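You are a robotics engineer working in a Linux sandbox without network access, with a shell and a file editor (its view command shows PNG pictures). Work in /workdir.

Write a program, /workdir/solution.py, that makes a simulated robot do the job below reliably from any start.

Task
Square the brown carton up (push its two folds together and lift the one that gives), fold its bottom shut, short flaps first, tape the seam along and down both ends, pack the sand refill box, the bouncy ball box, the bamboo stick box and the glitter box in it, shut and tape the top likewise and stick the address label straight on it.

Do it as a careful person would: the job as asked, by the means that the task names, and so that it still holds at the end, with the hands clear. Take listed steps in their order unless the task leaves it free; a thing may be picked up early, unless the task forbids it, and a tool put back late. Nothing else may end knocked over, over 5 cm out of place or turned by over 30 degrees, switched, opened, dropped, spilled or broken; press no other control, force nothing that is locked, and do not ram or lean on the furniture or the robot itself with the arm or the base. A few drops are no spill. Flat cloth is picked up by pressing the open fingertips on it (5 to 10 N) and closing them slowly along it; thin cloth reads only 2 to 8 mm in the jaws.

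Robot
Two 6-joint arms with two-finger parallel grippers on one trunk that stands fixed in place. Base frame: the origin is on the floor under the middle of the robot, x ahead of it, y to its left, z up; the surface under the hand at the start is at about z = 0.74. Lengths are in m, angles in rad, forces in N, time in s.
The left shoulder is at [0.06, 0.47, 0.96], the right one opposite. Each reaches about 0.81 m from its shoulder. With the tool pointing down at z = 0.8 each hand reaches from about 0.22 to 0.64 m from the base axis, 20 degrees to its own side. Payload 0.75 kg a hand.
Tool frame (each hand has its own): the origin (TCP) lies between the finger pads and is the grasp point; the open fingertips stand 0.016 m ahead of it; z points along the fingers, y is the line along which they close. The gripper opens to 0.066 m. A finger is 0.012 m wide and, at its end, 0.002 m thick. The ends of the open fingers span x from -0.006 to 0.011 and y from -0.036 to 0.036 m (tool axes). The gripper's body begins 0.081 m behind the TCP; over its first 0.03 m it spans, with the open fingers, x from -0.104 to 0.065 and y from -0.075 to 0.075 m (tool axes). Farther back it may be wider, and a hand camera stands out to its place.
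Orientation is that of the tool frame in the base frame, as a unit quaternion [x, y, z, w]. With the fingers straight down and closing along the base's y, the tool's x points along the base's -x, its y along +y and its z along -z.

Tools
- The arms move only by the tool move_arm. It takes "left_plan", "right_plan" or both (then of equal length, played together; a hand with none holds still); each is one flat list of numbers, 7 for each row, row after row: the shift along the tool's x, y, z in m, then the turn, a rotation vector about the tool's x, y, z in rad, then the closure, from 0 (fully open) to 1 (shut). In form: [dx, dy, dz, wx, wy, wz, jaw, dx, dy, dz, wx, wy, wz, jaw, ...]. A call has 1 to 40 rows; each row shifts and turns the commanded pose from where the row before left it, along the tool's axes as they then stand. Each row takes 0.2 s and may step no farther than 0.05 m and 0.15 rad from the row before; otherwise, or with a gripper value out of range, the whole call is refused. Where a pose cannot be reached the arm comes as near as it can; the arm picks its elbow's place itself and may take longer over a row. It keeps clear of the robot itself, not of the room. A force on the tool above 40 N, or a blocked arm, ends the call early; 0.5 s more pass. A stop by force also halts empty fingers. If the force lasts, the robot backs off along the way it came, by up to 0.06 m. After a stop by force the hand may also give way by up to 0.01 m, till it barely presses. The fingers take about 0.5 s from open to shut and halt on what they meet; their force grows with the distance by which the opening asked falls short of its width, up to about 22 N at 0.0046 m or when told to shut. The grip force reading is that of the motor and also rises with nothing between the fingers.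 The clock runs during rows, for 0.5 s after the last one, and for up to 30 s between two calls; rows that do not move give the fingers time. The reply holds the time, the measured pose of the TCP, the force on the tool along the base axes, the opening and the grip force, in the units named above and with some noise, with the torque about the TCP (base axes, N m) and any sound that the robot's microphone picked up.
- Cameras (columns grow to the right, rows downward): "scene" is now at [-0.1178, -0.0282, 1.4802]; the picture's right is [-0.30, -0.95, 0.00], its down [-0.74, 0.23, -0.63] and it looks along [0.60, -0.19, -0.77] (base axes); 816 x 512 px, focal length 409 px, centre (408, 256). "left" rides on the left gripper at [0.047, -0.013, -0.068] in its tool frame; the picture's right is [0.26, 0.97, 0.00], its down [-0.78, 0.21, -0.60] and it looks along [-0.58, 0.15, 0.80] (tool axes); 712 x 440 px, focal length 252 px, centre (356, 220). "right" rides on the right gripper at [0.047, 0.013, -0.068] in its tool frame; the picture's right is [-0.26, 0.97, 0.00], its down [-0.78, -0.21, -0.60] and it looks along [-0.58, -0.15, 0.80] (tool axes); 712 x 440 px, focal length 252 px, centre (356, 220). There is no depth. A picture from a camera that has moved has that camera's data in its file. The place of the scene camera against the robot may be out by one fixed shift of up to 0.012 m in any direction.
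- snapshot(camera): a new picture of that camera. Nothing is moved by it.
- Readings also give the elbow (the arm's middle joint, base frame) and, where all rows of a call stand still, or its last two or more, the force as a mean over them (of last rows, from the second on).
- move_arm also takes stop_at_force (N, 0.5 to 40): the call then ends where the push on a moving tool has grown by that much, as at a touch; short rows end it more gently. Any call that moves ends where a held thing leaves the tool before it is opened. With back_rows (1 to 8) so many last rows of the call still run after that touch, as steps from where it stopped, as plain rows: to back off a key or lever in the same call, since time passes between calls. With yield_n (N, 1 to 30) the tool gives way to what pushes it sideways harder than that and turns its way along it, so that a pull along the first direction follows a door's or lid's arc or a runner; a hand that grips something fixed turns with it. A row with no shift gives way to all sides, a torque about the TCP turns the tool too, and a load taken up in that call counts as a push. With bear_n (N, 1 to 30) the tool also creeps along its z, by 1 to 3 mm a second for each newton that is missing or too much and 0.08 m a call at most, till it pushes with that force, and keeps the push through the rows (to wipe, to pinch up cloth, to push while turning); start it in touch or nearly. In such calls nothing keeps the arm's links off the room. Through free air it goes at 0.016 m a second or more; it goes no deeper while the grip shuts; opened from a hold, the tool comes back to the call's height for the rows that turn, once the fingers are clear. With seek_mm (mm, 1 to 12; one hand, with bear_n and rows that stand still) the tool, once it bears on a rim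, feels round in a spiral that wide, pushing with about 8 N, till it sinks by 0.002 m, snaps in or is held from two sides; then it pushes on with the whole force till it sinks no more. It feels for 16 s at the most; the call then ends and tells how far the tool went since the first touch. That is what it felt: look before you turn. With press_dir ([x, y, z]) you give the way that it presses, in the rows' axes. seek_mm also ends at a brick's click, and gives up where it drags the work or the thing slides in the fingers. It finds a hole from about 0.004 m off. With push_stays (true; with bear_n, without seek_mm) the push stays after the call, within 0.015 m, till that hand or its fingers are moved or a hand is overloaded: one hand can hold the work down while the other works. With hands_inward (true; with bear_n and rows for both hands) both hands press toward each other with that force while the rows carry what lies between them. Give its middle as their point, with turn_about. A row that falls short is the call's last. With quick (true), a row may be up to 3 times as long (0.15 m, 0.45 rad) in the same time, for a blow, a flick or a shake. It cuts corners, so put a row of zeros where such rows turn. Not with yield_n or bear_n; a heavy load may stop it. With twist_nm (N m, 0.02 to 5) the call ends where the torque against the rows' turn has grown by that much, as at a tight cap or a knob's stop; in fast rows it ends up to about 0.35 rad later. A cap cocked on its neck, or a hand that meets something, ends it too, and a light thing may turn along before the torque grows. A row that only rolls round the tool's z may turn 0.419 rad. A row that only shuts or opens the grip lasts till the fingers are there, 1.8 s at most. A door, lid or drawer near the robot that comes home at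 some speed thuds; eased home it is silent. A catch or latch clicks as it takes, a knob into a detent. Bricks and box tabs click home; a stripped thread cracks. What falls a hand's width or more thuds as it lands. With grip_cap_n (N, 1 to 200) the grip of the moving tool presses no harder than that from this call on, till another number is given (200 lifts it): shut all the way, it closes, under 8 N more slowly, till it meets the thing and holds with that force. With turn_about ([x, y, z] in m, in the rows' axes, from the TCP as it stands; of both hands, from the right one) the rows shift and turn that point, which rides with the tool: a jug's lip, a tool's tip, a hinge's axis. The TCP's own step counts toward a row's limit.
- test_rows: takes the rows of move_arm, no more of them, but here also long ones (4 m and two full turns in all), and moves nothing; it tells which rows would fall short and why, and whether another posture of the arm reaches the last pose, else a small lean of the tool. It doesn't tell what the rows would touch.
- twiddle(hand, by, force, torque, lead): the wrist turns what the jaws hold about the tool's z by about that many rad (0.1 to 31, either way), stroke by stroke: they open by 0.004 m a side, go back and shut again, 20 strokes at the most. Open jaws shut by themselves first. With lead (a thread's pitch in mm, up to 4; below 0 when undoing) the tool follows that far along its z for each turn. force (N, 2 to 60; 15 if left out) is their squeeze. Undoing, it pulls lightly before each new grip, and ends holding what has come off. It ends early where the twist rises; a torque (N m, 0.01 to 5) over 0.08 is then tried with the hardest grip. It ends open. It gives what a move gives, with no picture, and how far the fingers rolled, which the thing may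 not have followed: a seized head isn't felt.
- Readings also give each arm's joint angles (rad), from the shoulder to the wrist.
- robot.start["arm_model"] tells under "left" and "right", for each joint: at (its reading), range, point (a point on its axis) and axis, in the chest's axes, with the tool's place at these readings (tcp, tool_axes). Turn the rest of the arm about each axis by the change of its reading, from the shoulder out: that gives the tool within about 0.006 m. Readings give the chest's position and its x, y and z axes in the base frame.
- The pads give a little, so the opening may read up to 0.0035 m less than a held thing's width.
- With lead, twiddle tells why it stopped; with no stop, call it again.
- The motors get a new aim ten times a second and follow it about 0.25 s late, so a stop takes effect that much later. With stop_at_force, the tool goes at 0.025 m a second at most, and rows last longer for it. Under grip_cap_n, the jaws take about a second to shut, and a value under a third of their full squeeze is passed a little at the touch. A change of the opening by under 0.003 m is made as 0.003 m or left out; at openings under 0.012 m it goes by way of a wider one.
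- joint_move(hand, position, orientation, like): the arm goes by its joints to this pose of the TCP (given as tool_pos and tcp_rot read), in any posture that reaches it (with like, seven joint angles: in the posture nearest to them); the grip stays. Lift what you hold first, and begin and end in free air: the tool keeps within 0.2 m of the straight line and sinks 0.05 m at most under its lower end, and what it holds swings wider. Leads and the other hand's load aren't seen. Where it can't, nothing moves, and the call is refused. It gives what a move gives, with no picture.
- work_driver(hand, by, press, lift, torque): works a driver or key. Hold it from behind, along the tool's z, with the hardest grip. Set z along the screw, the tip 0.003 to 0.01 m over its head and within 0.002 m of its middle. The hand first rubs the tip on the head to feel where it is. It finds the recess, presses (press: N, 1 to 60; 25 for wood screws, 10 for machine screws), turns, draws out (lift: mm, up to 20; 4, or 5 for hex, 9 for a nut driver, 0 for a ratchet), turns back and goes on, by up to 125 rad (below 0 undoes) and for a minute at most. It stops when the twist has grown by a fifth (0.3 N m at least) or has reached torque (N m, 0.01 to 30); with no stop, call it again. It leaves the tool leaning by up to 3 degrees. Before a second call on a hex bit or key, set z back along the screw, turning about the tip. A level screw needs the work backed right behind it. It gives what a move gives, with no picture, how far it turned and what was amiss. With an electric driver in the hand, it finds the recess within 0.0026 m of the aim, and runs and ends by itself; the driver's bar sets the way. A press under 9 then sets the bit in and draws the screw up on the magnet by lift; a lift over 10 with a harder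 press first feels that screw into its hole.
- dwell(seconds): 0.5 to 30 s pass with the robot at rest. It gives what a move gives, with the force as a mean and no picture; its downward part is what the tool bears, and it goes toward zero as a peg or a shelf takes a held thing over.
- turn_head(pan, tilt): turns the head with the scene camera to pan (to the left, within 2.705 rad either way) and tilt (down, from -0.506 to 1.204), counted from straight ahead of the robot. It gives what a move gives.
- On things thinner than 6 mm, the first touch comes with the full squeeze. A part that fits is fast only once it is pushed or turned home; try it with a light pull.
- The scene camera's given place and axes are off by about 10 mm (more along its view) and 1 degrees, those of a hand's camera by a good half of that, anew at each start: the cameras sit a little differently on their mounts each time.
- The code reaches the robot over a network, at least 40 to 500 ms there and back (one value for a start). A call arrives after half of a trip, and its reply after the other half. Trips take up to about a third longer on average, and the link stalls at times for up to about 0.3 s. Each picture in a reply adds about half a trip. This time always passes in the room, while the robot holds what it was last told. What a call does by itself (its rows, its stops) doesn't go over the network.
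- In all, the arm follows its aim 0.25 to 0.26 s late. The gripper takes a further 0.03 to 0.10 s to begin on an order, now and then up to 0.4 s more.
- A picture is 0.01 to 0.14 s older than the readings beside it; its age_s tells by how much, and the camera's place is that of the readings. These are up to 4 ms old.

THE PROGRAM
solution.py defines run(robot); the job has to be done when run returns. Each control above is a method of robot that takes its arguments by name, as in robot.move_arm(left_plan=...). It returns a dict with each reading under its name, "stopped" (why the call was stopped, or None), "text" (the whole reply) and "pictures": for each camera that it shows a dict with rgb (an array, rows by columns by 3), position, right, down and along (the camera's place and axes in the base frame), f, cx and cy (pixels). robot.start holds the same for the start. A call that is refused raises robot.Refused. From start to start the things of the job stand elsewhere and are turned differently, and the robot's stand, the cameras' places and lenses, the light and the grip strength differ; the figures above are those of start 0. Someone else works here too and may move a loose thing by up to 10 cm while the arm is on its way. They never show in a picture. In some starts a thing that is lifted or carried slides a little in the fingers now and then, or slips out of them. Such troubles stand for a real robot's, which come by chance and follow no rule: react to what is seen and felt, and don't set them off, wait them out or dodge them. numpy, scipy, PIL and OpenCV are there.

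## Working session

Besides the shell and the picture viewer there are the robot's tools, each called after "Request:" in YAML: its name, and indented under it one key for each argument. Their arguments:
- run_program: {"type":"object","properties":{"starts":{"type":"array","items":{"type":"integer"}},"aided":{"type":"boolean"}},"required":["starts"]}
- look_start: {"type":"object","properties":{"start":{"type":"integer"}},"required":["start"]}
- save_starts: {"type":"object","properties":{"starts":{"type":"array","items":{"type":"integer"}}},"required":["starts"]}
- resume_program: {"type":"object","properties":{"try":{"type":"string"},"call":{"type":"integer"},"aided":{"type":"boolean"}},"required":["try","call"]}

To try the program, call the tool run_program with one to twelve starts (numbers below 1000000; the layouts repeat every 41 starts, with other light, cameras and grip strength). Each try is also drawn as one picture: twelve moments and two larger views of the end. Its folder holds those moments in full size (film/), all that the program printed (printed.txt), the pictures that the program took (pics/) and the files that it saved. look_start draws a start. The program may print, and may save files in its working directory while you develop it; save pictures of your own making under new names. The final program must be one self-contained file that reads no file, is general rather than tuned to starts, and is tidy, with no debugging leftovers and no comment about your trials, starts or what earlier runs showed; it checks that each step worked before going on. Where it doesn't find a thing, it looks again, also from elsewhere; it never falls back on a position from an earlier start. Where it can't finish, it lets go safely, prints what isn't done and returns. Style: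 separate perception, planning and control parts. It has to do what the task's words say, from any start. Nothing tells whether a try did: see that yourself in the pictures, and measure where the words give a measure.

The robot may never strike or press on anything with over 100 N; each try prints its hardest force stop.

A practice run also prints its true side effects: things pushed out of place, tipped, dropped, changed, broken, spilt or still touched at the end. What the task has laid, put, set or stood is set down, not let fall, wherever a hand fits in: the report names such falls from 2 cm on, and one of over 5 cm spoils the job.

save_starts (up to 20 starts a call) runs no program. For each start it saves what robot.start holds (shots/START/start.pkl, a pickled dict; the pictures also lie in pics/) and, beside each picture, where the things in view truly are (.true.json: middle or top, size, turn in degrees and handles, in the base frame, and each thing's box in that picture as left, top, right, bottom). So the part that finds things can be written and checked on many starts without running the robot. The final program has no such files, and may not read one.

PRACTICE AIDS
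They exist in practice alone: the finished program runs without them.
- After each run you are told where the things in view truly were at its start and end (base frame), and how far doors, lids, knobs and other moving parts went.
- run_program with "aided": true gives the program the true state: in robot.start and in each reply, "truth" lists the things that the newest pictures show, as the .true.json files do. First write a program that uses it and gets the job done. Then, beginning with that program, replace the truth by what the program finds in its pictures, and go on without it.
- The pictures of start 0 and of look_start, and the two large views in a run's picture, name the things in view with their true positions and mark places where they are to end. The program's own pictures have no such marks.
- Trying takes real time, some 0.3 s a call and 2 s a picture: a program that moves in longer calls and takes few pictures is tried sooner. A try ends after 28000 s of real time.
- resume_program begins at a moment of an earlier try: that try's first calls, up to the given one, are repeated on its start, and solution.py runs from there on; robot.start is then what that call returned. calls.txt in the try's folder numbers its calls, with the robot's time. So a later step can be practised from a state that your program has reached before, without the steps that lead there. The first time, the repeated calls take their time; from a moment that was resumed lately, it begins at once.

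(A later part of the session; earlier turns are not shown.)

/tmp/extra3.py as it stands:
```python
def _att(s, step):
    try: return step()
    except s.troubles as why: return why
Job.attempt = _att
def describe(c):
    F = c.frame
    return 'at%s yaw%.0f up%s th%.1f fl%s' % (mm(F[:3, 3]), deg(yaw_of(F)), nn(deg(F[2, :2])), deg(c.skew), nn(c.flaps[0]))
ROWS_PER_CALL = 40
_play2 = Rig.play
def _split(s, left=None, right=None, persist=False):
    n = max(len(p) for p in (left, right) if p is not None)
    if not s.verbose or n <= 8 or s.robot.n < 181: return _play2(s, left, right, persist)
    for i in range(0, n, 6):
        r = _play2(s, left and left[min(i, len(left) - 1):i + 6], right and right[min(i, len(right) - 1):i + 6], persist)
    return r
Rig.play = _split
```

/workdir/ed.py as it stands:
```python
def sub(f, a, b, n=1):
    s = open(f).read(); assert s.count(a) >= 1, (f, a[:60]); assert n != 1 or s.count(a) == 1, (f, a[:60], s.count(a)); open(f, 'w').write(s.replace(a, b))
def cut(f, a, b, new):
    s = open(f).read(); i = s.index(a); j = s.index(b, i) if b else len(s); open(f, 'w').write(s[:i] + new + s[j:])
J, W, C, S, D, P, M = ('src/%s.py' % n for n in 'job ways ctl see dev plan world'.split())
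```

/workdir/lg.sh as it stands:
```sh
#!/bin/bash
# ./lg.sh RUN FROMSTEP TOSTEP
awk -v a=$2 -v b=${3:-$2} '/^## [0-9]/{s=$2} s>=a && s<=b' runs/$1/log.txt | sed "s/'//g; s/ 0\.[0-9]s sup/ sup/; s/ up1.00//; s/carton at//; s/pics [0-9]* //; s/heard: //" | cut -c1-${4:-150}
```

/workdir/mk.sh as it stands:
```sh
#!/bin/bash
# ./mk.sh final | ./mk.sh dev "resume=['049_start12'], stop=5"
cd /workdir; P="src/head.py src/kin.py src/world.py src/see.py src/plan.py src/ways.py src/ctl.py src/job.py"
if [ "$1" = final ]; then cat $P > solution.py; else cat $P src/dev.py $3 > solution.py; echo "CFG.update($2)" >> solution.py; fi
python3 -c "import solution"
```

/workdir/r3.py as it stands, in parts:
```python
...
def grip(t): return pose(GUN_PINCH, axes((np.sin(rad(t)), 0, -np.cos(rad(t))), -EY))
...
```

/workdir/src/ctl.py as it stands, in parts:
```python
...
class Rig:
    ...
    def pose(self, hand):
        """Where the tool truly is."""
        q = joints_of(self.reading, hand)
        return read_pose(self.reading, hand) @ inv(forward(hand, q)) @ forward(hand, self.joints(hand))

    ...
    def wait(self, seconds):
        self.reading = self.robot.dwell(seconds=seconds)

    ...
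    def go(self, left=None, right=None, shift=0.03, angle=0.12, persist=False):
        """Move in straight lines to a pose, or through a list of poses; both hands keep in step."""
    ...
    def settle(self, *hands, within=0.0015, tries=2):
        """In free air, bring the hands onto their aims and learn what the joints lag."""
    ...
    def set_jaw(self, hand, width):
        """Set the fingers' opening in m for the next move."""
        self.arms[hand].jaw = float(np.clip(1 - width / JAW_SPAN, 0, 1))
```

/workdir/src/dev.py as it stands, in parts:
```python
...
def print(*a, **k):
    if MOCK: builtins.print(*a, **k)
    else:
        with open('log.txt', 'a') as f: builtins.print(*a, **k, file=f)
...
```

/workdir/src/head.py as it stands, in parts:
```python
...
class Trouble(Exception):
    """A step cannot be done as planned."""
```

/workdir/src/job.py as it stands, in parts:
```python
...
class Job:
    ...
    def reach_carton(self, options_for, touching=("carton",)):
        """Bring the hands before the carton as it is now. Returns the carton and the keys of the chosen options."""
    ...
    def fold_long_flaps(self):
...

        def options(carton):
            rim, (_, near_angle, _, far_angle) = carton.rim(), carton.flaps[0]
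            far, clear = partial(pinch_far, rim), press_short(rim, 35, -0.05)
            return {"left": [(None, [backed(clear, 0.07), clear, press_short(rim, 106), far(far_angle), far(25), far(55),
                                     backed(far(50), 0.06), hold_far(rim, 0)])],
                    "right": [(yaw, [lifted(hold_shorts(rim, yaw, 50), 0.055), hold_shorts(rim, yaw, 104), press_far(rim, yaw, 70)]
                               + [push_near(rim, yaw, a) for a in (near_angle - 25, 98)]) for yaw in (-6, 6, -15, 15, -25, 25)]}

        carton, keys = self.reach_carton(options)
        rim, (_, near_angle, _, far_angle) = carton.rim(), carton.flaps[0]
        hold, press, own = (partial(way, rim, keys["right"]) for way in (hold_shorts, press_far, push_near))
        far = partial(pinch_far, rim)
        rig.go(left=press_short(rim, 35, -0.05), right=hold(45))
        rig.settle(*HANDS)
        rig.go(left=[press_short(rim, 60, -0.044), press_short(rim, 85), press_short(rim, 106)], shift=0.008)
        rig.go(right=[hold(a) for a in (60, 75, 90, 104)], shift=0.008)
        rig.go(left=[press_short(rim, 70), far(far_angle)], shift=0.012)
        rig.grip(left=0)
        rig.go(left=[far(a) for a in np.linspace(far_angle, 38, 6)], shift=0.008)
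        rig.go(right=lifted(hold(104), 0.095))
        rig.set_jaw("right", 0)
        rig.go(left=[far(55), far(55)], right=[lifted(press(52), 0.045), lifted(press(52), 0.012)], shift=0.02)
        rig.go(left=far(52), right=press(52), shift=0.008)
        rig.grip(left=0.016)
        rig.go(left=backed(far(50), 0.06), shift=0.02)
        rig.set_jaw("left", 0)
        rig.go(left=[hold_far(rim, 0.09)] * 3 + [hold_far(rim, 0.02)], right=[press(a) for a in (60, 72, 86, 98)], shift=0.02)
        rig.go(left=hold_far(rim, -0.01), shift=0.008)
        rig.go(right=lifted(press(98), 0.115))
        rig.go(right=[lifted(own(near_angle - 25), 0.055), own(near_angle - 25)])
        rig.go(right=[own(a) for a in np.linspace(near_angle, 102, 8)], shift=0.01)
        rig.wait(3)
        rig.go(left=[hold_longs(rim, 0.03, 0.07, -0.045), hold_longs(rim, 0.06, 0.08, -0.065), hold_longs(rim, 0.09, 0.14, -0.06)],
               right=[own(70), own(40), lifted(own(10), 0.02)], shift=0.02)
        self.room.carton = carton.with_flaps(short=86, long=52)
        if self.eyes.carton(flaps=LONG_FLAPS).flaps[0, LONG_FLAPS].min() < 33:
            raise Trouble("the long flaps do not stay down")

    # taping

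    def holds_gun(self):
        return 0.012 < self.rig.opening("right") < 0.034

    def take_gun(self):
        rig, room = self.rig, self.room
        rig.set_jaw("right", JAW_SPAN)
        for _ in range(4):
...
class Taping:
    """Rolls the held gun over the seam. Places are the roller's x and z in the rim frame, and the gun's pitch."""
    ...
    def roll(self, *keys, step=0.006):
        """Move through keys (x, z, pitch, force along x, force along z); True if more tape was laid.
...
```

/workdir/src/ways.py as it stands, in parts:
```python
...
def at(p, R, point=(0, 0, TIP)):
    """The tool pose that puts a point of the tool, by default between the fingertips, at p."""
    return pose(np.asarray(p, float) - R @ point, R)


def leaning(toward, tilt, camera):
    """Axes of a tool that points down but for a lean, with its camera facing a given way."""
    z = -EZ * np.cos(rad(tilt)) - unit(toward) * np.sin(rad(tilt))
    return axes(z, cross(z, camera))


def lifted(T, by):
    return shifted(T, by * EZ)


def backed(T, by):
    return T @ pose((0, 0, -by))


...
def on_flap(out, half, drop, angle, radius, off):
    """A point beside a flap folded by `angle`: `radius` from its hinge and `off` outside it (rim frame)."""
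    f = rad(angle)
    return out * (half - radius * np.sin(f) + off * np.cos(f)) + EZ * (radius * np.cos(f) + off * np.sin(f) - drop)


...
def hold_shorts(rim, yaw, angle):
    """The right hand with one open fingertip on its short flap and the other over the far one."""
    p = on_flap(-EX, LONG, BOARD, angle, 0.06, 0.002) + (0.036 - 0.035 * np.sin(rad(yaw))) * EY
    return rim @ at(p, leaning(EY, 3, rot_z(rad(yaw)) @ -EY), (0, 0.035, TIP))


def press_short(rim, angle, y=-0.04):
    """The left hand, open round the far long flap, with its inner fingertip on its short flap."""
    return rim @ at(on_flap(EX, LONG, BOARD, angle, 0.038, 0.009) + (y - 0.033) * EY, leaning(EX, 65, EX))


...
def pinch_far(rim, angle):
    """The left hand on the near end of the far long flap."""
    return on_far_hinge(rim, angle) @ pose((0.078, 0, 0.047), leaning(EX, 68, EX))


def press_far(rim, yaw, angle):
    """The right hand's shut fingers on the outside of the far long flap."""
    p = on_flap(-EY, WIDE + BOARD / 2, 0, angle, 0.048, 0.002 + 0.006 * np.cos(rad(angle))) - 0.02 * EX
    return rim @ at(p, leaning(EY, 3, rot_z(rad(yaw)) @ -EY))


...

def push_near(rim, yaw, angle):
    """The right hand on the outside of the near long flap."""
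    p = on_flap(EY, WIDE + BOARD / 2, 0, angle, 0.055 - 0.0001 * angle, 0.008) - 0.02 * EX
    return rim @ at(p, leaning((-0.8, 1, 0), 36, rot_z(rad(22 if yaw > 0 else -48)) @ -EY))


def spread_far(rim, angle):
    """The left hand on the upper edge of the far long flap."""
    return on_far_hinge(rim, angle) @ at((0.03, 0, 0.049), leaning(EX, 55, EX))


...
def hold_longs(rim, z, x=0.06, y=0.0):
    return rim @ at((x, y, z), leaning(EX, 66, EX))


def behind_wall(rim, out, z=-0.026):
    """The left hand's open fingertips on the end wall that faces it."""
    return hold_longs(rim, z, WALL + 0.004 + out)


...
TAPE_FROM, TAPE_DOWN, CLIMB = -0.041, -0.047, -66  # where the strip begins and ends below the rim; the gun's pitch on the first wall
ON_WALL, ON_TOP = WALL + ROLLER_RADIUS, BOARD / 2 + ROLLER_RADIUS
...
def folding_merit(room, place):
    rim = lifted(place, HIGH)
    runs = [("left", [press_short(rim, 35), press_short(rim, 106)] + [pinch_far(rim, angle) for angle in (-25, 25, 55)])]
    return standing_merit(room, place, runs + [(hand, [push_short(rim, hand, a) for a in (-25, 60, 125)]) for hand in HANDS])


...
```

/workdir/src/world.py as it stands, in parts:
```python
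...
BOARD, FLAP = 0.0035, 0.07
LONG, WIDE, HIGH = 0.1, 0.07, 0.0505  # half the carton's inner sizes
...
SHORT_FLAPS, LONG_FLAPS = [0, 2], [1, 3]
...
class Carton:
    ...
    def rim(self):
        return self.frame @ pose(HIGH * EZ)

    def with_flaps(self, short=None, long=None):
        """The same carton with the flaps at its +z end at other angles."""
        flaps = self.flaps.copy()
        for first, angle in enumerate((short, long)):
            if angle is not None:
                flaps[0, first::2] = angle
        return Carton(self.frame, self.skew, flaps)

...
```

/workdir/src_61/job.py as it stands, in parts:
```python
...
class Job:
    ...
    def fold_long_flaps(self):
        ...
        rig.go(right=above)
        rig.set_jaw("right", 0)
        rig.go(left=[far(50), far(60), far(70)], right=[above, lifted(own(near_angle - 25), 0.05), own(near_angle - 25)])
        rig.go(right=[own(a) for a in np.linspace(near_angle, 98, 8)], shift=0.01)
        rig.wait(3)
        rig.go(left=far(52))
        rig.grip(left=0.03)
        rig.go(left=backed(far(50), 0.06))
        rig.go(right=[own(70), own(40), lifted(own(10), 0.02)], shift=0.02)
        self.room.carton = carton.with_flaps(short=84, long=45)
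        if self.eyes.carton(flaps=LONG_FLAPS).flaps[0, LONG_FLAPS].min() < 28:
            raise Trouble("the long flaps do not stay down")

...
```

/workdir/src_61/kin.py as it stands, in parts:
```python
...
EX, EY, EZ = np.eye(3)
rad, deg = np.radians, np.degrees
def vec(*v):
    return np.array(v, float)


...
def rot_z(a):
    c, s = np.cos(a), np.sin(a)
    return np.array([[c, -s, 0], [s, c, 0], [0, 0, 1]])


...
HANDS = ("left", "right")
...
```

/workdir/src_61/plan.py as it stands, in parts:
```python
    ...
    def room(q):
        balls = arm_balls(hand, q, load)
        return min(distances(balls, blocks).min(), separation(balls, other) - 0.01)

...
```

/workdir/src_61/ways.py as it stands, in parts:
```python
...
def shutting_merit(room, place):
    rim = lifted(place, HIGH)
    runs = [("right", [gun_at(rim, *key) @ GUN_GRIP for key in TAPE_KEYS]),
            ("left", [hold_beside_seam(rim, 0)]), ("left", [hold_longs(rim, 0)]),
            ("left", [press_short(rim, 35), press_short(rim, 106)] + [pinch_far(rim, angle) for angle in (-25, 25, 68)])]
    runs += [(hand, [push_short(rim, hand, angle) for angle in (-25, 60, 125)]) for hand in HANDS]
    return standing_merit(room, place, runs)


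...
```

```bash
cd /workdir && ./lg.sh 069_start2 5 9 260
```

```text
## 5 fold the bottoms long flaps: t282 call 179 real 0
  t289.0 l[340 54 971]e[0 0 -2]F[-0 -1 5]o66 r[359 -157 1000]e[-0 -1 -2]F[-0 -1 4]o66 at[364 -118 861] yaw130 up[0 -0] th89.3 fl[73 0 74 0]
t289 slr sup0.87 [364 -118 861] yaw130 up[0 -0] th89.3 fl[73 0 74 0] err [9 4 -1]1.0 th-0 [-0 -1 -0 -1] 
  t291.1 l[378 8 938]e[-2 3 -6]F[-7 9 2]o66 r[363 -159 951]e[-0 -1 1]F[1 1 5]o66 at[363 -118 862] yaw129 up[-0 -0] th89.3 fl[73 -0 74 0]
  t292.0 l[382 5 942]e[1 1 -2]F[-7 10 1]o66 r[364 -159 950]e[1 -1 -1]F[0 2 5]o66 at[363 -118 862] yaw129 up[-0 -0] th89.3 fl[73 -0 74 0]
  t293.1 l[380 4 943]e[-0 -1 -1]F[7 -9 -4]o66 r[363 -160 949]e[0 -2 -2]F[0 0 2]o66 at[363 -119 862] yaw130 up[-0 -1] th89.3 fl[73 -0 74 0]
  t295.4 l[390 -22 910]e[1 -2 4]F[-6 8 7]o66 r[363 -160 948]e[0 -2 -2]F[-1 0 2]o66 at[364 -122 861] yaw129 up[0 0] th87.2 fl[104 -1 74 0]
  t297.8 l[390 -23 909]e[1 -2 3]F[-4 6 5]o66 r[354 -144 895]e[2 1 1]F[1 2 7]o66 at[352 -123 861] yaw130 up[-0 -0] th87.8 fl[102 -2 105 0]
  t299.6 l[386 -20 947]e[-0 -0 -5]F[-2 0 -6]o66 r[354 -144 895]e[2 0 0]F[1 2 6]o66 at[352 -123 861] yaw130 up[-0 -0] th87.8 fl[83 -2 106 0]
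  t301.1 l[382 -23 950]e[-4 -3 -2]F[-2 -3 0]o2 r[354 -144 894]e[3 0 0]F[-3 -3 3]o66 at[355 -120 862] yaw128 up[-0 -0] th90.1 fl[82 -8 106 -2]
  t303.1 l[374 -30 950]e[-2 -2 1]F[-7 11 3]o2 r[354 -145 894]e[3 -0 0]F[-1 -2 4]o66 at[355 -120 863] yaw128 up[-0 -1] th90.1 fl[82 -7 107 14]
  t304.8 l[364 -38 946]e[-3 -2 2]F[-4 9 5]o3 r[354 -145 894]e[3 -0 -0]F[0 -2 2]o66 at[355 -121 863] yaw129 up[-0 -1] th89.0 fl[83 -5 108 32]
  t306.4 l[364 -39 945]e[-3 -3 2]F[-4 9 5]o2 r[354 -147 985]e[2 -2 -4]F[2 0 -7]o66 at[354 -121 863] yaw129 up[-0 -1] th88.9 fl[83 -1 86 33]
  t308.4 l[361 -42 935]e[0 -1 1]F[-2 8 5]o2 r[414 -106 956]e[0 -1 -1]F[1 2 5]o0 at[357 -119 862] yaw129 up[-0 0] th88.3 fl[86 -1 88 52]
  t309.5 l[362 -41 936]e[-0 -1 0]F[3 -13 -4]o2 r[415 -105 943]e[1 -0 -2]F[1 2 5]o0 at[358 -119 862] yaw130 up[-0 0] th88.2 fl[85 -1 88 50]
  t311.2 l[362 -41 936]e[-0 -0 -0]F[3 -10 -5]o14 r[416 -105 943]e[2 -0 -2]F[0 2 4]o0 at[348 -131 862] yaw131 up[-0 -0] th88.2 fl[81 -1 87 29]
  t312.8 l[315 -8 948]e[2 1 -4]F[4 -12 -6]o17 r[416 -105 943]e[1 -0 -2]F[1 0 4]o0 at[326 -114 861] yaw132 up[0 -0] th88.3 fl[80 -1 86 26]
  t314.7 l[340 -42 974]e[-7 -4 -14]F[-4 -2 -9]o3 r[415 -110 942]e[4 -2 1]F[15 13 3]o0 at[318 -150 882] yaw121 up[4 3] th88.7 fl[75 -1 83 16]
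  t316.6 l[352 -53 967]e[-6 -5 1]F[-2 -2 4]o4 r[409 -116 913]e[5 -2 2]F[4 1 6]o0 at[285 -159 879] yaw103 up[5 8] th91.1 fl[73 -1 74 6]
  t317.9 l[358 -52 949]e[0 -4 17]F[-2 -1 12]o5 r[408 -116 906]e[4 -2 0]F[5 2 5]o0 at[283 -160 873] yaw98 up[-0 11] th89.9 fl[73 -1 74 10]
   t320.2 STOP stopped in row 4 (left hand): the held thing left the tool; the commanded pose is now the measured one
  t322.9 l[361 -48 900]e[3 0 -1]F[2 -3 4]o0 r[403 -115 897]e[-1 -1 -8]F[-9 -9 -1]o0 at[251 -145 859] yaw89 up[-0 -2] th89.9 fl[73 -1 74 10]
  t324.6 l[361 -47 899]e[2 1 -2]F[2 -2 4]o0 r[405 -112 1006]e[1 2 -15]F[-11 -12 -6]o0 at[251 -145 859] yaw89 up[-0 -2] th89.9 fl[73 -1 74 10]
  t327.0 l[360 -47 898]e[2 1 -3]F[1 -2 4]o0 r[307 -198 953]e[1 -1 -6]F[0 2 5]o0 at[258 -147 860] yaw91 up[-0 -1] th89.9 fl[73 -1 74 10]
  t329.0 l[360 -46 897]e[2 1 -4]F[1 -0 3]o0 r[341 -170 954]e[1 -1 -9]F[-7 -6 -0]o0 at[283 -157 861] yaw103 up[-0 0] th89.9 fl[73 -1 74 10]
  t330.9 l[360 -46 897]e[2 2 -4]F[0 -1 3]o0 r[362 -152 931]e[1 -1 -7]F[-8 -8 3]o0 at[303 -162 862] yaw113 up[-0 0] th88.5 fl[73 0 73 5]
  t332.6 l[363 -44 896]e[5 3 -4]F[3 1 4]o0 r[372 -145 918]e[6 1 8]F[-1 -1 21]o0 at[306 -161 864] yaw114 up[0 2] th87.9 fl[73 -1 75 3]
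  t338.5 l[360 -0 976]e[1 0 -2]F[7 -11 -4]o0 r[347 -165 950]e[1 -2 -12]F[6 6 -3]o0 at[312 -156 861] yaw110 up[0 0] th89.5 fl[73 -2 76 11]
  t339.9 l[329 31 1001]e[2 -1 -0]F[6 -11 -3]o0 r[335 -176 974]e[3 -1 -11]F[9 8 -1]o0 at[312 -156 861] yaw110 up[0 0] th89.5 fl[73 -2 76 11]
t340 slr sup-1.00 [312 -156 861] yaw110 up[0 0] th89.5 fl[73 -2 76 11] err None BAD
!! TROUBLE t340 fold the bottoms long flaps the long flaps do not stay down []
```

```bash
cd /workdir && python3 - <<'E'
from ed import *
cut(W, "def press_far(", "def push_near(", "")
cut(W, "def push_near(", "def spread_far(", '''def push_near(rim, yaw, angle, x=0.06):
    """The right hand on the outside of the near long flap, by default opposite the left hand's pinch."""
    p = on_flap(EY, WIDE + BOARD / 2, 0, angle, 0.055 - 0.0001 * angle, 0.008) + x * EX
    return rim @ at(p, leaning((-0.8, 1, 0), 36, rot_z(rad(22 if yaw > 0 else -48)) @ -EY))


''')
cut(J, "        def options(carton):\n            rim, (_, near_angle", "    # taping", '''        def options(carton):
            rim, (_, near_angle, _, far_angle) = carton.rim(), carton.flaps[0]
            far, clear = partial(pinch_far, rim), press_short(rim, 35, -0.05)
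            return {"left": [(None, [backed(clear, 0.07), clear, press_short(rim, 106), far(far_angle), far(25), far(68),
                                     backed(far(50), 0.06)])],
                    "right": [(yaw, [lifted(hold_shorts(rim, yaw, 50), 0.055), hold_shorts(rim, yaw, 104),
                                     push_near(rim, yaw, near_angle - 25), push_near(rim, yaw, 102, 0)])
                              for yaw in (-6, 6, -15, 15, -25, 25)]}

        carton, keys = self.reach_carton(options)
        rim, (_, near_angle, _, far_angle) = carton.rim(), carton.flaps[0]
        far, own, hold = partial(pinch_far, rim), partial(push_near, rim, keys["right"]), partial(hold_shorts, rim, keys["right"])
        rig.go(left=press_short(rim, 35, -0.05), right=hold(45))
        rig.settle(*HANDS)
        rig.go(left=[press_short(rim, 60, -0.044), press_short(rim, 85), press_short(rim, 106)], shift=0.008)
        rig.go(right=[hold(a) for a in (60, 75, 90, 104)], shift=0.008)
        rig.go(left=[press_short(rim, 70), far(far_angle)], shift=0.012)
        rig.grip(left=0)
        rig.go(left=[far(a) for a in np.linspace(far_angle, 40, 6)], shift=0.008)
        above, outside = lifted(hold(104), 0.11), own(near_angle - 25)
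        rig.go(right=above)
        rig.set_jaw("right", 0)
        rig.go(left=[far(55), far(68), far(68)], right=[lifted(own(near_angle - 25, -0.01), 0.055), lifted(outside, 0.012), outside])
        rig.go(right=[own(a) for a in np.linspace(near_angle, 66, 6)], shift=0.008)
        rig.go(left=[far(58), far(50), far(50)], right=[own(76, 0.045), own(90, 0.025), own(104, 0)], shift=0.008)
        rig.wait(3)
        rig.grip(left=0.034)
        rig.go(left=backed(far(46), 0.06))
        rig.go(right=[own(70, 0), own(40, 0), lifted(own(10, 0), 0.02)], shift=0.02)
        self.room.carton = carton.with_flaps(short=84, long=42)
        if self.eyes.carton(flaps=LONG_FLAPS).flaps[0, LONG_FLAPS].min() < 25:
            raise Trouble("the long flaps do not stay down")

''')
sub(W, "[pinch_far(rim, angle) for angle in (-25, 25, 55)]", "[pinch_far(rim, angle) for angle in (-25, 25, 68)]")
E
./mk.sh dev "truth=True"; timeout 250 python3 mock.py 2 | tail -5; ./mk.sh dev "resume=['066_start2'],stop=8,rescue=True,watch=900,verbose={5:2}" /tmp/extra3.py
```

```text
2 t 741 13:low merit {'left': 0.35, 'right': 0.49}
```

Request:
resume_program:
  try: "066_start2"
  call: 179
  aided: true

```text
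start 2: the program ran to its end; ended at 368 s after 74 calls; force stops 0; side effects: order carton left is still touched; order gun is still touched; order sand is still touched; order sticks is still touched; order balls is still touched; order glitter is still touched; picture: runs/070_start2/film.png
truly, at the start (base frame, m): brown carton middle [0.412, -0.105, 0.742], turned -88.0 degrees; sand refill box middle [0.318, 0.062, 0.758], turned -174.0 degrees; brown carton inside top [0.367, -0.106, 0.813], turned -88.0 degrees; bouncy ball box middle [0.434, 0.172, 0.757], turned -14.0 degrees; bamboo stick box middle [0.302, 0.164, 0.755], turned -118.0 degrees; glitter box middle [0.577, -0.014, 0.756], turned 128.0 degrees; address label middle [0.59, 0.136, 0.815], turned -58.0 degrees; brown carton left bottom flap middle [0.328, -0.078, 0.748], turned to 0.0 degrees (shut 90.0, open 0.0); brown carton front bottom flap middle [0.325, -0.108, 0.742], turned to 0.0 degrees (shut 90.0, open 0.0); brown carton back bottom flap middle [0.331, -0.248, 0.751], turned to 0.0 degrees (shut 90.0, open 0.0); brown carton left wall middle [0.41, -0.074, 0.748], turned to 2.0 degrees (shut 90.0, open 0.0); brown carton back wall middle [0.418, -0.244, 0.751], turned to 178.0 degrees (shut 90.0, open 0.0); brown carton left top flap middle [0.493, -0.071, 0.748], turned to 0.0 degrees (shut 90.0, open 0.0); label feeder middle [0.612, 0.149, 0.777], turned -58.0 degrees; brown carton front top flap middle [0.498, -0.101, 0.742], turned to 0.0 degrees (shut 90.0, open 0.0); brown carton back top flap middle [0.504, -0.241, 0.751], turned to 0.0 degrees (shut 90.0, open 0.0)
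truly, at the end (base frame, m): brown carton middle [0.321, -0.178, 0.863], turned -49.0 degrees; sand refill box middle [-0.022, -0.054, 0.851], turned 90.0 degrees; bouncy ball box middle [-0.023, 0.034, 0.85], turned 90.0 degrees; bamboo stick box middle [0.077, -0.057, 0.848], turned 90.0 degrees; glitter box middle [0.079, 0.037, 0.849], turned -91.0 degrees; address label middle [0.59, 0.136, 0.815], turned -58.0 degrees; brown carton left wall middle [0.308, -0.053, 0.865], turned to 90.5 degrees (shut 90.0, open 0.0); brown carton left bottom flap middle [0.332, -0.081, 0.913], turned to 86.3 degrees (shut 90.0, open 0.0); red tape gun middle [0.551, -0.328, 0.886], turned 132.0 degrees; brown carton left top flap middle [0.307, -0.052, 0.782], turned to -0.0 degrees (shut 90.0, open 0.0); brown carton front bottom flap middle [0.343, -0.161, 0.937], turned to 49.8 degrees (shut 90.0, open 0.0); brown carton back bottom flap middle [0.414, -0.097, 0.943], turned to 36.1 degrees (shut 90.0, open 0.0); brown carton back wall middle [0.428, -0.082, 0.863], turned to 89.6 degrees (shut 90.0, open 0.0); brown carton back top flap middle [0.427, -0.081, 0.777], turned to 0.4 degrees (shut 90.0, open 0.0); brown carton front top flap middle [0.321, -0.177, 0.777], turned to 0.6 degrees (shut 90.0, open 0.0); brown carton right bottom flap middle [0.419, -0.181, 0.91], turned to 87.1 degrees (shut 90.0, open 0.0)
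truly, parts that move: brown carton left bottom flap turns from 90 (shut) to 0 (open) degrees: 0 at the start, 0 to 103.1 on the way, 86.3 at the end; brown carton front bottom flap turns from 90 (shut) to 0 (open) degrees: 0 at the start, -2.8 to 90.3 on the way, 49.8 at the end; brown carton back bottom flap turns from 90 (shut) to 0 (open) degrees: 0 at the start, -1.2 to 65.6 on the way, 36.1 at the end; brown carton left wall turns from 90 (shut) to 0 (open) degrees: 2 at the start, 2 to 92.6 on the way, 90.5 at the end; brown carton back wall turns from 90 (shut) to 0 (open) degrees: 178 at the start, 87.4 to 178 on the way, 89.6 at the end; brown carton left top flap turns from 90 (shut) to 0 (open) degrees: 0 at the start, 0 to 0 on the way, -0 at the end; brown carton front top flap turns from 90 (shut) to 0 (open) degrees: 0 at the start, 0 to 2.9 on the way, 0.6 at the end; brown carton back top flap turns from 90 (shut) to 0 (open) degrees: 0 at the start, 0 to 2.5 on the way, 0.4 at the end
```

```bash
cd /workdir && ./lg.sh 070_start2 5 9 260 | tail -n +12
```

```text
  t306.1 l[367 -36 944]e[1 0 2]F[-3 13 4]o2 r[352 -146 895]e[2 -2 -0]F[-1 -1 5]o66 at[360 -121 863] yaw129 up[0 -1] th89.3 fl[91 -2 106 36]
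  t307.7 l[366 -37 944]e[-0 -1 2]F[-2 11 4]o2 r[352 -145 1002]e[3 -1 -3]F[1 1 -6]o66 at[360 -122 863] yaw129 up[0 -1] th89.1 fl[84 -2 86 36]
  t309.6 l[362 -40 937]e[1 0 1]F[-1 11 6]o2 r[307 -182 1012]e[0 -0 -1]F[8 7 2]o0 at[361 -121 862] yaw129 up[-0 -0] th88.7 fl[86 -2 88 49]
  t311.5 l[358 -44 928]e[1 -0 2]F[-2 12 7]o2 r[255 -135 960]e[-0 1 0]F[1 -0 6]o0 at[361 -122 862] yaw129 up[0 -0] th88.6 fl[87 -2 89 65]
  t313.5 l[362 -42 928]e[5 2 1]F[2 10 6]o2 r[279 -111 963]e[-4 1 -2]F[-12 -10 -1]o0 at[365 -119 861] yaw130 up[-0 0] th88.5 fl[87 14 89 66]
  t315.4 l[364 -41 927]e[7 3 1]F[2 9 5]o2 r[301 -92 946]e[-4 1 -1]F[-12 -11 2]o0 at[367 -118 861] yaw130 up[-0 -0] th88.5 fl[88 50 89 66]
  t316.6 l[364 -41 927]e[7 3 1]F[1 9 5]o2 r[306 -88 938]e[-4 1 -0]F[-11 -11 4]o0 at[367 -118 861] yaw130 up[-0 -0] th88.5 fl[88 63 89 66]
  t318.6 l[367 -39 936]e[5 1 -1]F[7 -15 0]o2 r[333 -106 925]e[-3 5 6]F[-3 4 8]o0 at[370 -123 861] yaw131 up[-0 -0] th92.6 fl[89 80 89 49]
  t320.2 l[366 -39 936]e[4 1 -1]F[6 -12 0]o2 r[347 -122 915]e[-5 9 7]F[-4 6 11]o0 at[370 -123 861] yaw131 up[0 -0] th92.6 fl[90 90 90 49]
  t325.3 l[365 -39 936]e[3 1 -1]F[3 -10 -6]o34 r[348 -124 915]e[-4 7 7]F[-3 5 10]o0 at[371 -124 861] yaw131 up[-0 -0] th92.6 fl[90 90 90 36]
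  t326.6 l[316 -8 953]e[1 -2 -2]F[4 -12 -5]o34 r[348 -124 915]e[-4 7 7]F[-3 4 12]o0 at[371 -124 861] yaw131 up[-0 -0] th92.6 fl[90 90 90 36]
  t328.6 l[316 -7 954]e[1 -0 -2]F[4 -12 -5]o34 r[319 -161 982]e[-0 -1 -3]F[9 6 -1]o0 at[374 -130 861] yaw131 up[0 -0] th92.4 fl[88 52 89 36]
t329 slr sup0.85 [374 -130 861] yaw131 up[0 -0] th92.4 fl[88 52 89 36] err [8 3 -1]0.9 th0 [-4 -3 -2 -0] 
## 6 tape the bottom: t329 call 228 real 103
t340 sr sup0.85 gun moved [2 -2 0]0.3 err [13 2 0]0.5
t358 sl sup0.77 [374 -130 861] yaw131 up[0 0] th92.4 fl[88 52 89 36] err [9 3 -1]0.7 th-0 [-5 0 -0 0] 
t358 gun in hand: tilt 38.1 at [48 0 3] o22 f33 true tilt 39.6 (world 90) roller off [0 -0 7]
t364 roll [-130 -41] [-66 0 0] at [-136 2 -48] sh0 defl [-6 2 -14] [-0 -2 -2] False
t365 roll [-116 -41] [-66 7 0] at [-113 3 -41] sh0 defl [-14 -1 -14] [1 -1 -4] False
t366 roll [-116 -41] [-66 10 0] at [-113 3 -38] sh0 defl [-19 -1 -13] [2 1 -5] False
t367 roll [-116 -41] [-66 13 0] at [-113 2 -37] sh0 defl [-25 -2 -12] [3 2 -6] False
t368 roll [-116 -41] [-66 16 0] at [-113 2 -37] sh0 defl [-31 -4 -11] [4 3 -8] False
!! TROUBLE t368 tape the bottom the tape does not stick [up_first_wall:2397]
```

```bash
cd /workdir && ls runs | tr '\n' ' '; for r in runs/061_start*; do echo $r; grep -n -m22 -E "roll |heard.*(rip|snap)" $r/log.txt | cut -c1-150; done 2>/dev/null | head -120
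```

```text
003_start1 004_start12 005_start12 006_start12 007_start12 008_start12 008_start21 008_start24 009_start12 009_start21 009_start24 010_start12 011_start12 012_start12 012_start21 012_start24 013_start12 014_start12 015_start12 016_start12 017_start12 018_start12 019_start12 020_start12 020_start21 020_start24 021_start12 021_start21 021_start24 022_start12 022_start24 023_start12 023_start21 024_start12 025_start12 026_start12 027_start12 028_start12 029_start12 030_start12 031_start12 032_start12 033_start12 034_start12 035_start12 036_start12 037_start12 038_start12 039_start12 040_start12 041_start12 042_start12 043_start12 044_start12 045_start12 046_start12 047_start12 048_start12 049_start12 049_start21 049_start24 050_start12 050_start21 050_start24 051_start12 052_start12 053_start12 054_start12 055_start12 056_start0 056_start1 056_start14 056_start22 056_start28 056_start8 057_start8 058_start8 059_start0 059_start1 059_start20 059_start22 059_start28 059_start8 060_start0 061_start0 061_start1 061_start10 061_start2 061_start3 061_start4 061_start6 061_start7 061_start8 061_start9 062_start2 063_start2 064_start2 065_start2 066_start2 067_start2 068_start2 069_start2 070_start2 runs/061_start0
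runs/061_start1
runs/061_start10
runs/061_start2
runs/061_start3
45:t535 roll [-130 -47] [-55 0 0] at [-131 0 -47] trim [1 -0 7] sh0 False
46:t537 roll [-116 -47] [-55 5 0] at [-110 2 -45] trim [1 -1 6] sh0 False
47:t538 roll [-116 -47] [-55 8 0] at [-107 2 -41] trim [1 -3 2] sh0 False
48:t539 roll [-116 -47] [-55 10 0] at [-100 2 -41] trim [1 -4 -1] sh0 False
49:t540 roll [-116 -47] [-55 12 0] at [-94 3 -43] trim [1 -6 -4] sh0 False
50:t541 roll [-116 -47] [-55 15 0] at [-89 2 -44] trim [1 -7 -5] sh0 False
59:t617 roll [-130 -47] [-55 0 0] at [-131 1 -48] trim [0 -1 8] sh0 False
60:   t618.0 heard: rip
61:t618 roll [-116 -47] [-55 5 0] at [-110 4 -45] trim [0 -3 6] sh0 True
62:t620 roll [-116 -24] [-55 6 0] at [-109 3 -26] trim [0 -5 8] sh0 False
63:t621 roll [-116 -4] [-52 6 0] at [-108 1 -2] trim [0 -6 6] sh0 False
64:t624 roll [-100 19] [-10 0 0] at [-101 -1 16] trim [1 -5 8] sh6 False
65:t625 roll [-88 19] [-3 0 0] at [-88 -1 17] trim [1 -5 9] sh6 False
66:   t627.6 heard: snap, rip
67:t628 roll [-50 14] [2 0 -6] at [-52 4 11] trim [2 -7 9] sh6 True
68:   t637.7 heard: rip
69:   t639.8 heard: rip
70:t640 roll [0 14] [8 0 -6] at [-7 1 11] trim [6 -7 9] sh6 True
71:   t642.0 heard: rip, rip
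72:t642 roll [50 14] [15 0 -6] at [48 -3 11] trim [7 -6 9] sh6 True
73:   t643.9 heard: rip
74:t644 roll [93 14] [24 0 -6] at [98 -0 10] trim [4 -6 9] sh6 True
runs/061_start4
45:t563 roll [-130 -47] [-55 0 0] at [-128 3 -48] trim [-1 -2 7] sh0 False
46:t564 roll [-116 -47] [-55 5 0] at [-110 3 -44] trim [-1 -4 6] sh0 False
47:   t565.3 heard: rip
48:t565 roll [-116 -47] [-55 8 0] at [-105 3 -42] trim [-1 -5 2] sh0 True
49:t567 roll [-116 -24] [-55 9 0] at [-102 4 -26] trim [-1 -8 3] sh0 False
50:t569 roll [-116 -4] [-52 9 0] at [-101 1 -3] trim [-1 -8 2] sh0 False
51:t571 roll [-100 19] [-10 0 0] at [-99 -3 10] trim [-2 -6 8] sh12 False
52:t573 roll [-88 19] [-3 0 0] at [-88 1 15] trim [-2 -7 10] sh12 False
53:   t575.0 heard: snap, rip, rip
54:t575 roll [-50 14] [2 0 -6] at [-54 3 14] trim [1 -9 10] sh12 True
55:   t587.7 heard: rip
56:t588 roll [0 14] [8 0 -6] at [-8 1 13] trim [6 -9 10] sh12 True
57:   t589.9 heard: rip, rip
58:t590 roll [50 14] [15 0 -6] at [44 1 13] trim [9 -10 10] sh12 True
59:   t591.9 heard: rip
60:t592 roll [93 14] [24 0 -6] at [92 -1 12] trim [9 -9 10] sh12 True
61:   t594.6 heard: rip
62:t595 roll [128 -8] [62 0 0] at [132 -3 -7] trim [7 -7 10] sh12 True
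63:   t596.2 heard: rip
64:t596 roll [116 -8] [62 -8 0] at [107 3 -7] trim [7 -9 9] sh12 True
65:   t597.8 heard: rip
66:t598 roll [116 -28] [62 -8 0] at [106 0 -24] trim [7 -9 6] sh12 True
runs/061_start6
runs/061_start7
runs/061_start8
runs/061_start9
```

```bash
cd /workdir && for r in runs/04[2-3]* runs/05[0-9]*; do if grep -q -s -E "rip" $r/log.txt $r/printed.txt; then echo $r; cat $r/log.txt $r/printed.txt 2>/dev/null | grep -m9 -E "roll |rip|snap" | cut -c1-170; fi; done | head -80
```

```text
runs/042_start12
   t346.4 heard: rip
   t348.9 heard: rip
   t350.4 heard: rip
   t355.2 heard: rip
   t357.4 heard: rip, rip
   t374.4 heard: rip, rip
   t378.1 heard: rip
   t381.0 heard: rip
   t387.1 heard: rip
runs/043_start12
   t346.8 heard: rip
   t349.9 heard: rip
   t355.1 heard: rip
   t356.9 heard: rip
   t371.2 heard: rip, rip
   t373.9 heard: rip, rip
   t390.3 heard: snap
runs/051_start12
t268 roll [-125 -47] [-55 0 0] at [-133 1 -59] y-1 sh0 F [22 -2 -8] False
t270 roll [-116 -47] [-55 6 0] at [-113 4 -56] y-3 sh0 F [17 -2 -5] False
t271 roll [-116 -24] [-55 6 0] at [-113 3 -32] y-5 sh0 F [-0 -1 -12] False
t272 roll [-116 -2] [-55 6 0] at [-113 2 -11] y-6 sh0 F [0 -1 -12] False
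t276 roll [-90 24] [-5 0 0] at [-94 -6 17] y-2 sh1 F [16 6 1] False
   t277.3 heard: rip
t277 roll [-90 14] [0 0 -6] at [-97 -4 12] y0 sh1 F [11 2 14] True
   t278.9 heard: rip
t279 roll [-60 14] [2 0 -6] at [-67 4 12] y-2 sh1 F [11 5 9] True
runs/055_start12
t618 roll [-125 -47] [-55 0 0] at [-125 5 -54] y-3 sh0 F [20 -1 -12] False
   t620.0 heard: rip
t620 roll [-116 -47] [-55 6 0] at [-113 4 -52] y-6 sh0 F [10 -4 -4] True
   t621.4 heard: snap, rip
t621 roll [-116 -24] [-55 6 0] at [-111 4 -30] y-8 sh0 F [-0 -4 -12] True
t623 roll [-116 -2] [-55 6 0] at [-111 2 -7] y-10 sh0 F [-0 -2 -11] False
t626 roll [-90 24] [-5 0 0] at [-95 -5 16] y-7 sh2 F [15 4 0] False
   t627.6 heard: rip
t628 roll [-90 14] [0 0 -6] at [-106 12 -9] y-14 sh2 F [4 -4 0] True
```

View /workdir/runs/070_start2/film.png

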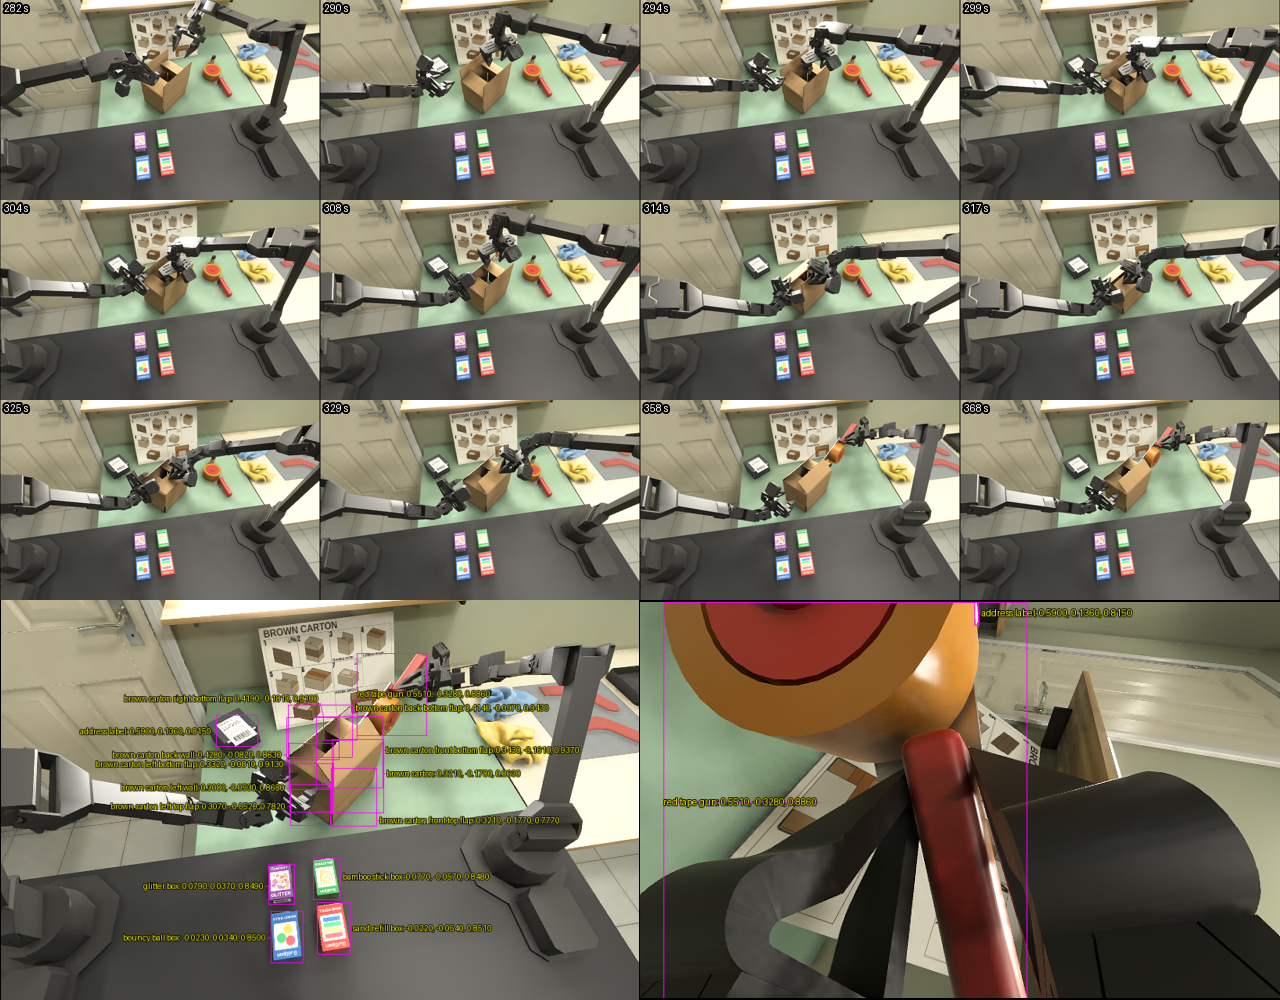

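```bash
cd /workdir && ls runs/042_start12 runs/043_start12; cat runs/043_start12/printed.txt runs/043_start12/log.txt 2>/dev/null | cut -c1-230 | grep -A26 -m1 -B8 "heard: rip"
```

```text
runs/042_start12:
arms.pkl
calls.txt
film
film.png
log.txt
pics
printed.txt
solution.py

runs/043_start12:
arms.pkl
calls.txt
film
film.png
log.txt
pics
printed.txt
solution.py
resume at 340.1 340.0
t343 [ -0.15  -0.03 -55.     0.     0.  ] at [-148.    5.  -31.] Y-1 dq [ -1. -14.  20. -12.   1.  -8.] [-1.  2. -2.] [-1.  2.  3.] [0.326, -0.126]
t345 [ -0.125  -0.04  -55.      0.      0.   ] at [-124.    0.  -41.] Y-4 dq [-1. -9. 16. -6. -0. -7.] [-1.  2. -1.] [-0.  3.  4.] [0.326, -0.126]
   t346.8 heard: rip
t347 [ -0.116  -0.04  -55.      5.      0.   ] at [-112.    4.  -40.] Y-4 dq [-18.  -8.  15.  -7.  -2. -24.] [-1.  2. -1.] [-1.  2.  3.] [0.323, -0.125]
t348 [ -0.116  -0.022 -55.      5.      0.   ] at [-112.    2.  -25.] Y-7 dq [-15.  -9.  18. -11.  -6. -29.] [-1.  2. -1.] [-1.  2.  4.] [0.323, -0.125]
   t349.9 heard: rip
t350 [ -0.116  -0.002 -55.      5.      0.   ] at [-112.    1.   -5.] Y-8 dq [-16.  -5.  14. -12.   1. -25.] [-1.  3. -1.] [-0.  2.  4.] [0.323, -0.125]
t353 [-0.088  0.024 -5.     0.     0.   ] at [-87.  -3.  22.] Y-9 dq [ -1.  -6.   4. -14.  13.  22.] [-1.  2. -1.] [-1.  2.  5.] [0.323, -0.125]
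   t355.1 heard: rip
t355 [-0.088  0.014  0.     0.    -6.   ] at [-89.  -3.  13.] Y-7 dq [ -7. -19.  -5.   7.  -5.  18.] [-1.  1. -1.] [0. 3. 4.] [0.323, -0.125]
   t356.9 heard: rip
t357 [-0.06   0.014  2.     0.    -6.   ] at [-62.   4.  13.] Y-5 dq [ -1. -27.  -2. -13.   8.  24.] [-0.  1.  0.] [-0.  2.  4.] [0.323, -0.125]
   t371.2 heard: rip, rip
t371 [ 0.02   0.014 10.     0.    -6.   ] at [17.  1. 13.] Y-7 dq [  4. -25.  -3. -21.  17.  23.] [-0.  1.  1.] [-0.  2.  5.] [0.321, -0.123]
   t373.9 heard: rip, rip
t374 [ 0.095  0.014 22.     0.    -6.   ] at [93. -2. 14.] Y-8 dq [  9. -17.  -3. -31.  22.  12.] [-1.  1.  1.] [-1.  3.  5.] [0.321, -0.123]
t378 [ 0.13  -0.008 74.     0.     0.   ] at [133.  -5. -14.] Y-6 dq [  5.  30. -40.  -3.  14.   0.] [1. 0. 1.] [1. 3. 6.] [0.321, -0.123]
t379.4 r [163 131 960] e[0 0 0] F[ 5 -21 -4] op22 stopped in row 3 (right hand): the force on the tool passed its limit at 40 N (the readings are from after the stops so far:2, the hardest at 40 N
t379 [ 0.118 -0.008 74.    -5.     0.   ] at [126.   1. -33.] Y-3 dq [0. 0. 0. 0. 0. 0.] [-0.  1.  1.] [-0.  4.  5.] [0.321, -0.123]
t381 [ 0.118 -0.024 74.    -5.     0.   ] at [113.  -1. -18.] Y-4 dq [  6.   2. -24.  -0.   9.   6.] [0. 1. 1.] [1. 2. 5.] [0.326, -0.129]
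t382 [ 0.118 -0.042 74.    -5.     0.   ] at [113.  -2. -31.] Y-3 dq [  4. -14. -19.  -1.   7.   8.] [0. 1. 0.] [0. 3. 5.] [0.326, -0.129]
t383.7 r [177 117 943] e[-1 0 1] F[ 4 -19 -3] op22 stopped in row 2 (right hand): the force on the tool passed its limit at 40 N (the readings are from after the stops so far:3, the hardest at 40 N
t384 [ 0.118 -0.042 66.    -2.     0.   ] at [113.   4. -64.] Y-2 dq [0. 0. 0. 0. 0. 0.] [-0.  2.  0.] [-0.  3.  6.] [0.326, -0.129]
t385.1 r [185 113 954] e[0 0 0] F[ 4 -21 -2] op22 stopped in row 3 (right hand): the force on the tool passed its limit at 40 N (the readings are from after the stops so far:4, the hardest at 40 N
t385 [ 0.118 -0.042 58.    -2.     0.   ] at [114.   1. -66.] Y-5 dq [0. 0. 0. 0. 0. 0.] [-1.  2.  1.] [-1.  3.  6.] [0.327, -0.13]
t386.4 r [192 104 948] e[0 0 1] F[ 3 -16 -3] op22 stopped in row 3 (right hand): the force on the tool passed its limit at 40 N (the readings are from after the stops so far:5, the hardest at 40 N
t386 [ 0.118 -0.042 50.    -2.     0.   ] at [112.   6. -84.] Y-5 dq [0. 0. 0. 0. 0. 0.] [-0.  1.  1.] [-1.  3.  5.] [0.329, -0.132]
t388 [ 0.118 -0.042 42.    -2.     0.   ] at [117. -11. -33.] Y-9 dq [  8.   2. -26.  -3.  11.   1.] [0. 1. 1.] [0. 3. 4.] [0.329, -0.132]
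   t390.3 heard: snap
```

```bash
cd /workdir && ls; grep -l "\-55" *.py src*/*.py old*/*.py 2>/dev/null
```

```text
an1.py
an10.py
an11.py
an12.py
an13.py
an14.py
an15.py
an2.py
an3.py
an4.py
an5.py
an6.py
an7.py
an8.py
an9.py
arms.pkl
bx.sh
c1.py
cam.py
data.py
ed.py
g1.py
g2.py
g3.py
last.py
lay.py
lg.sh
mall.sh
mk.sh
mock.py
mont.py
old
p1.py
p2.py
p3.py
p4.py
p5.py
p6.py
pics
q1.py
q2.py
q3.py
q4.py
q5.py
r1.py
r2.py
r3.py
r4.py
r5.py
r6.py
rp.py
runs
s1.py
s2.py
s3.py
shots
solution.py
src
src_61
src_before_bend
src_roll
start0
stiff.pkl
t1.py
t2.py
t3.py
t4.py
t5.py
tp.py
v
an11.py
an14.py
r2.py
solution.py
t2.py
src/ways.py
src_61/job.py
src_61/ways.py
src_before_bend/job.py
src_before_bend/ways.py
src_roll/job.py
src_roll/ways.py
```

```bash
cd /workdir && python3 - <<'E'
from ed import *
sub(J, "right=[own(76, 0.045), own(90, 0.025), own(104, 0)], shift=0.008)", "right=[own(76), own(90), own(102)], shift=0.008)")
sub(J, "rig.go(right=[own(70, 0), own(40, 0), lifted(own(10, 0), 0.02)], shift=0.02)", "rig.go(right=[own(70), own(40), lifted(own(10), 0.02)], shift=0.02)")
sub(J, "push_near(rim, yaw, 102, 0)", "push_near(rim, yaw, 102)")
sub(W, "angle, x=0.06):", "angle, x=0.05):")
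E
cat > /tmp/extra4.py <<'E'
def _att(s, step):
    try: return step()
    except s.troubles as why: return why
Job.attempt = _att
def _first(self):
    rig, rim0 = self.rig, self.rim
    self.roll((-0.15, -0.033, CLIMB, 0, 0), (-0.13, TAPE_FROM, CLIMB, 0, 0), step=0.012)
    print('A'); 
    if self.roll((-ON_WALL, TAPE_FROM, CLIMB, 9, 0), (-ON_WALL, -0.02, CLIMB, 9, 0)): return
    for a in (5, -5, 10, -10):
        self.roll((-0.125, TAPE_FROM, CLIMB, 0, 0))
        self.rim = rim0 @ pose((-ON_WALL, 0, 0), rot_z(rad(a))) @ pose((ON_WALL, 0, 0)); print('B', a)
        try:
            self.roll((-0.125, TAPE_FROM, CLIMB, 0, 0))
            if self.roll((-ON_WALL, TAPE_FROM, CLIMB, 9, 0), (-ON_WALL, -0.035, CLIMB, 9, 0)):
                for z in (-0.02, -0.004): self.roll((-ON_WALL, z, CLIMB, 9, 0))
                return
        except Trouble as why: print(why); self.key = vec(-0.125, TAPE_FROM, CLIMB, 0, 0)
    self.rim = rim = rim0
    self.roll((-0.125, TAPE_FROM, CLIMB, 0, 0)); print('C')
    rig.go(left=[behind_wall(rim, 0.02), behind_wall(rim, 0.02, 0.075), hold_longs(rim, 0.075, 0.08, -0.006)])
    rig.go(left=hold_longs(rim, 0.03, 0.08, -0.004), shift=0.01)
    rig.set_jaw("left", 0.05)
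    rig.go(left=hold_longs(rim, -0.012, 0.085), shift=0.006)
    self.brace, self.bearing = rig.arms["left"].aim, 1.0
    for f in (6, 9, 12):
        if self.roll((-ON_WALL, TAPE_FROM, CLIMB, f, 0)): break
    for z in (-0.028, -0.016, -0.004): self.roll((-ON_WALL, z, CLIMB, f, 0))
def _stop(self):
    _first(self); raise Trouble('end of test')
Taping.up_first_wall = _stop
E
./mk.sh dev "resume=['070_start2'],stop=8,rescue=True,watch=900" /tmp/extra4.py
```

```text
(no output)
```

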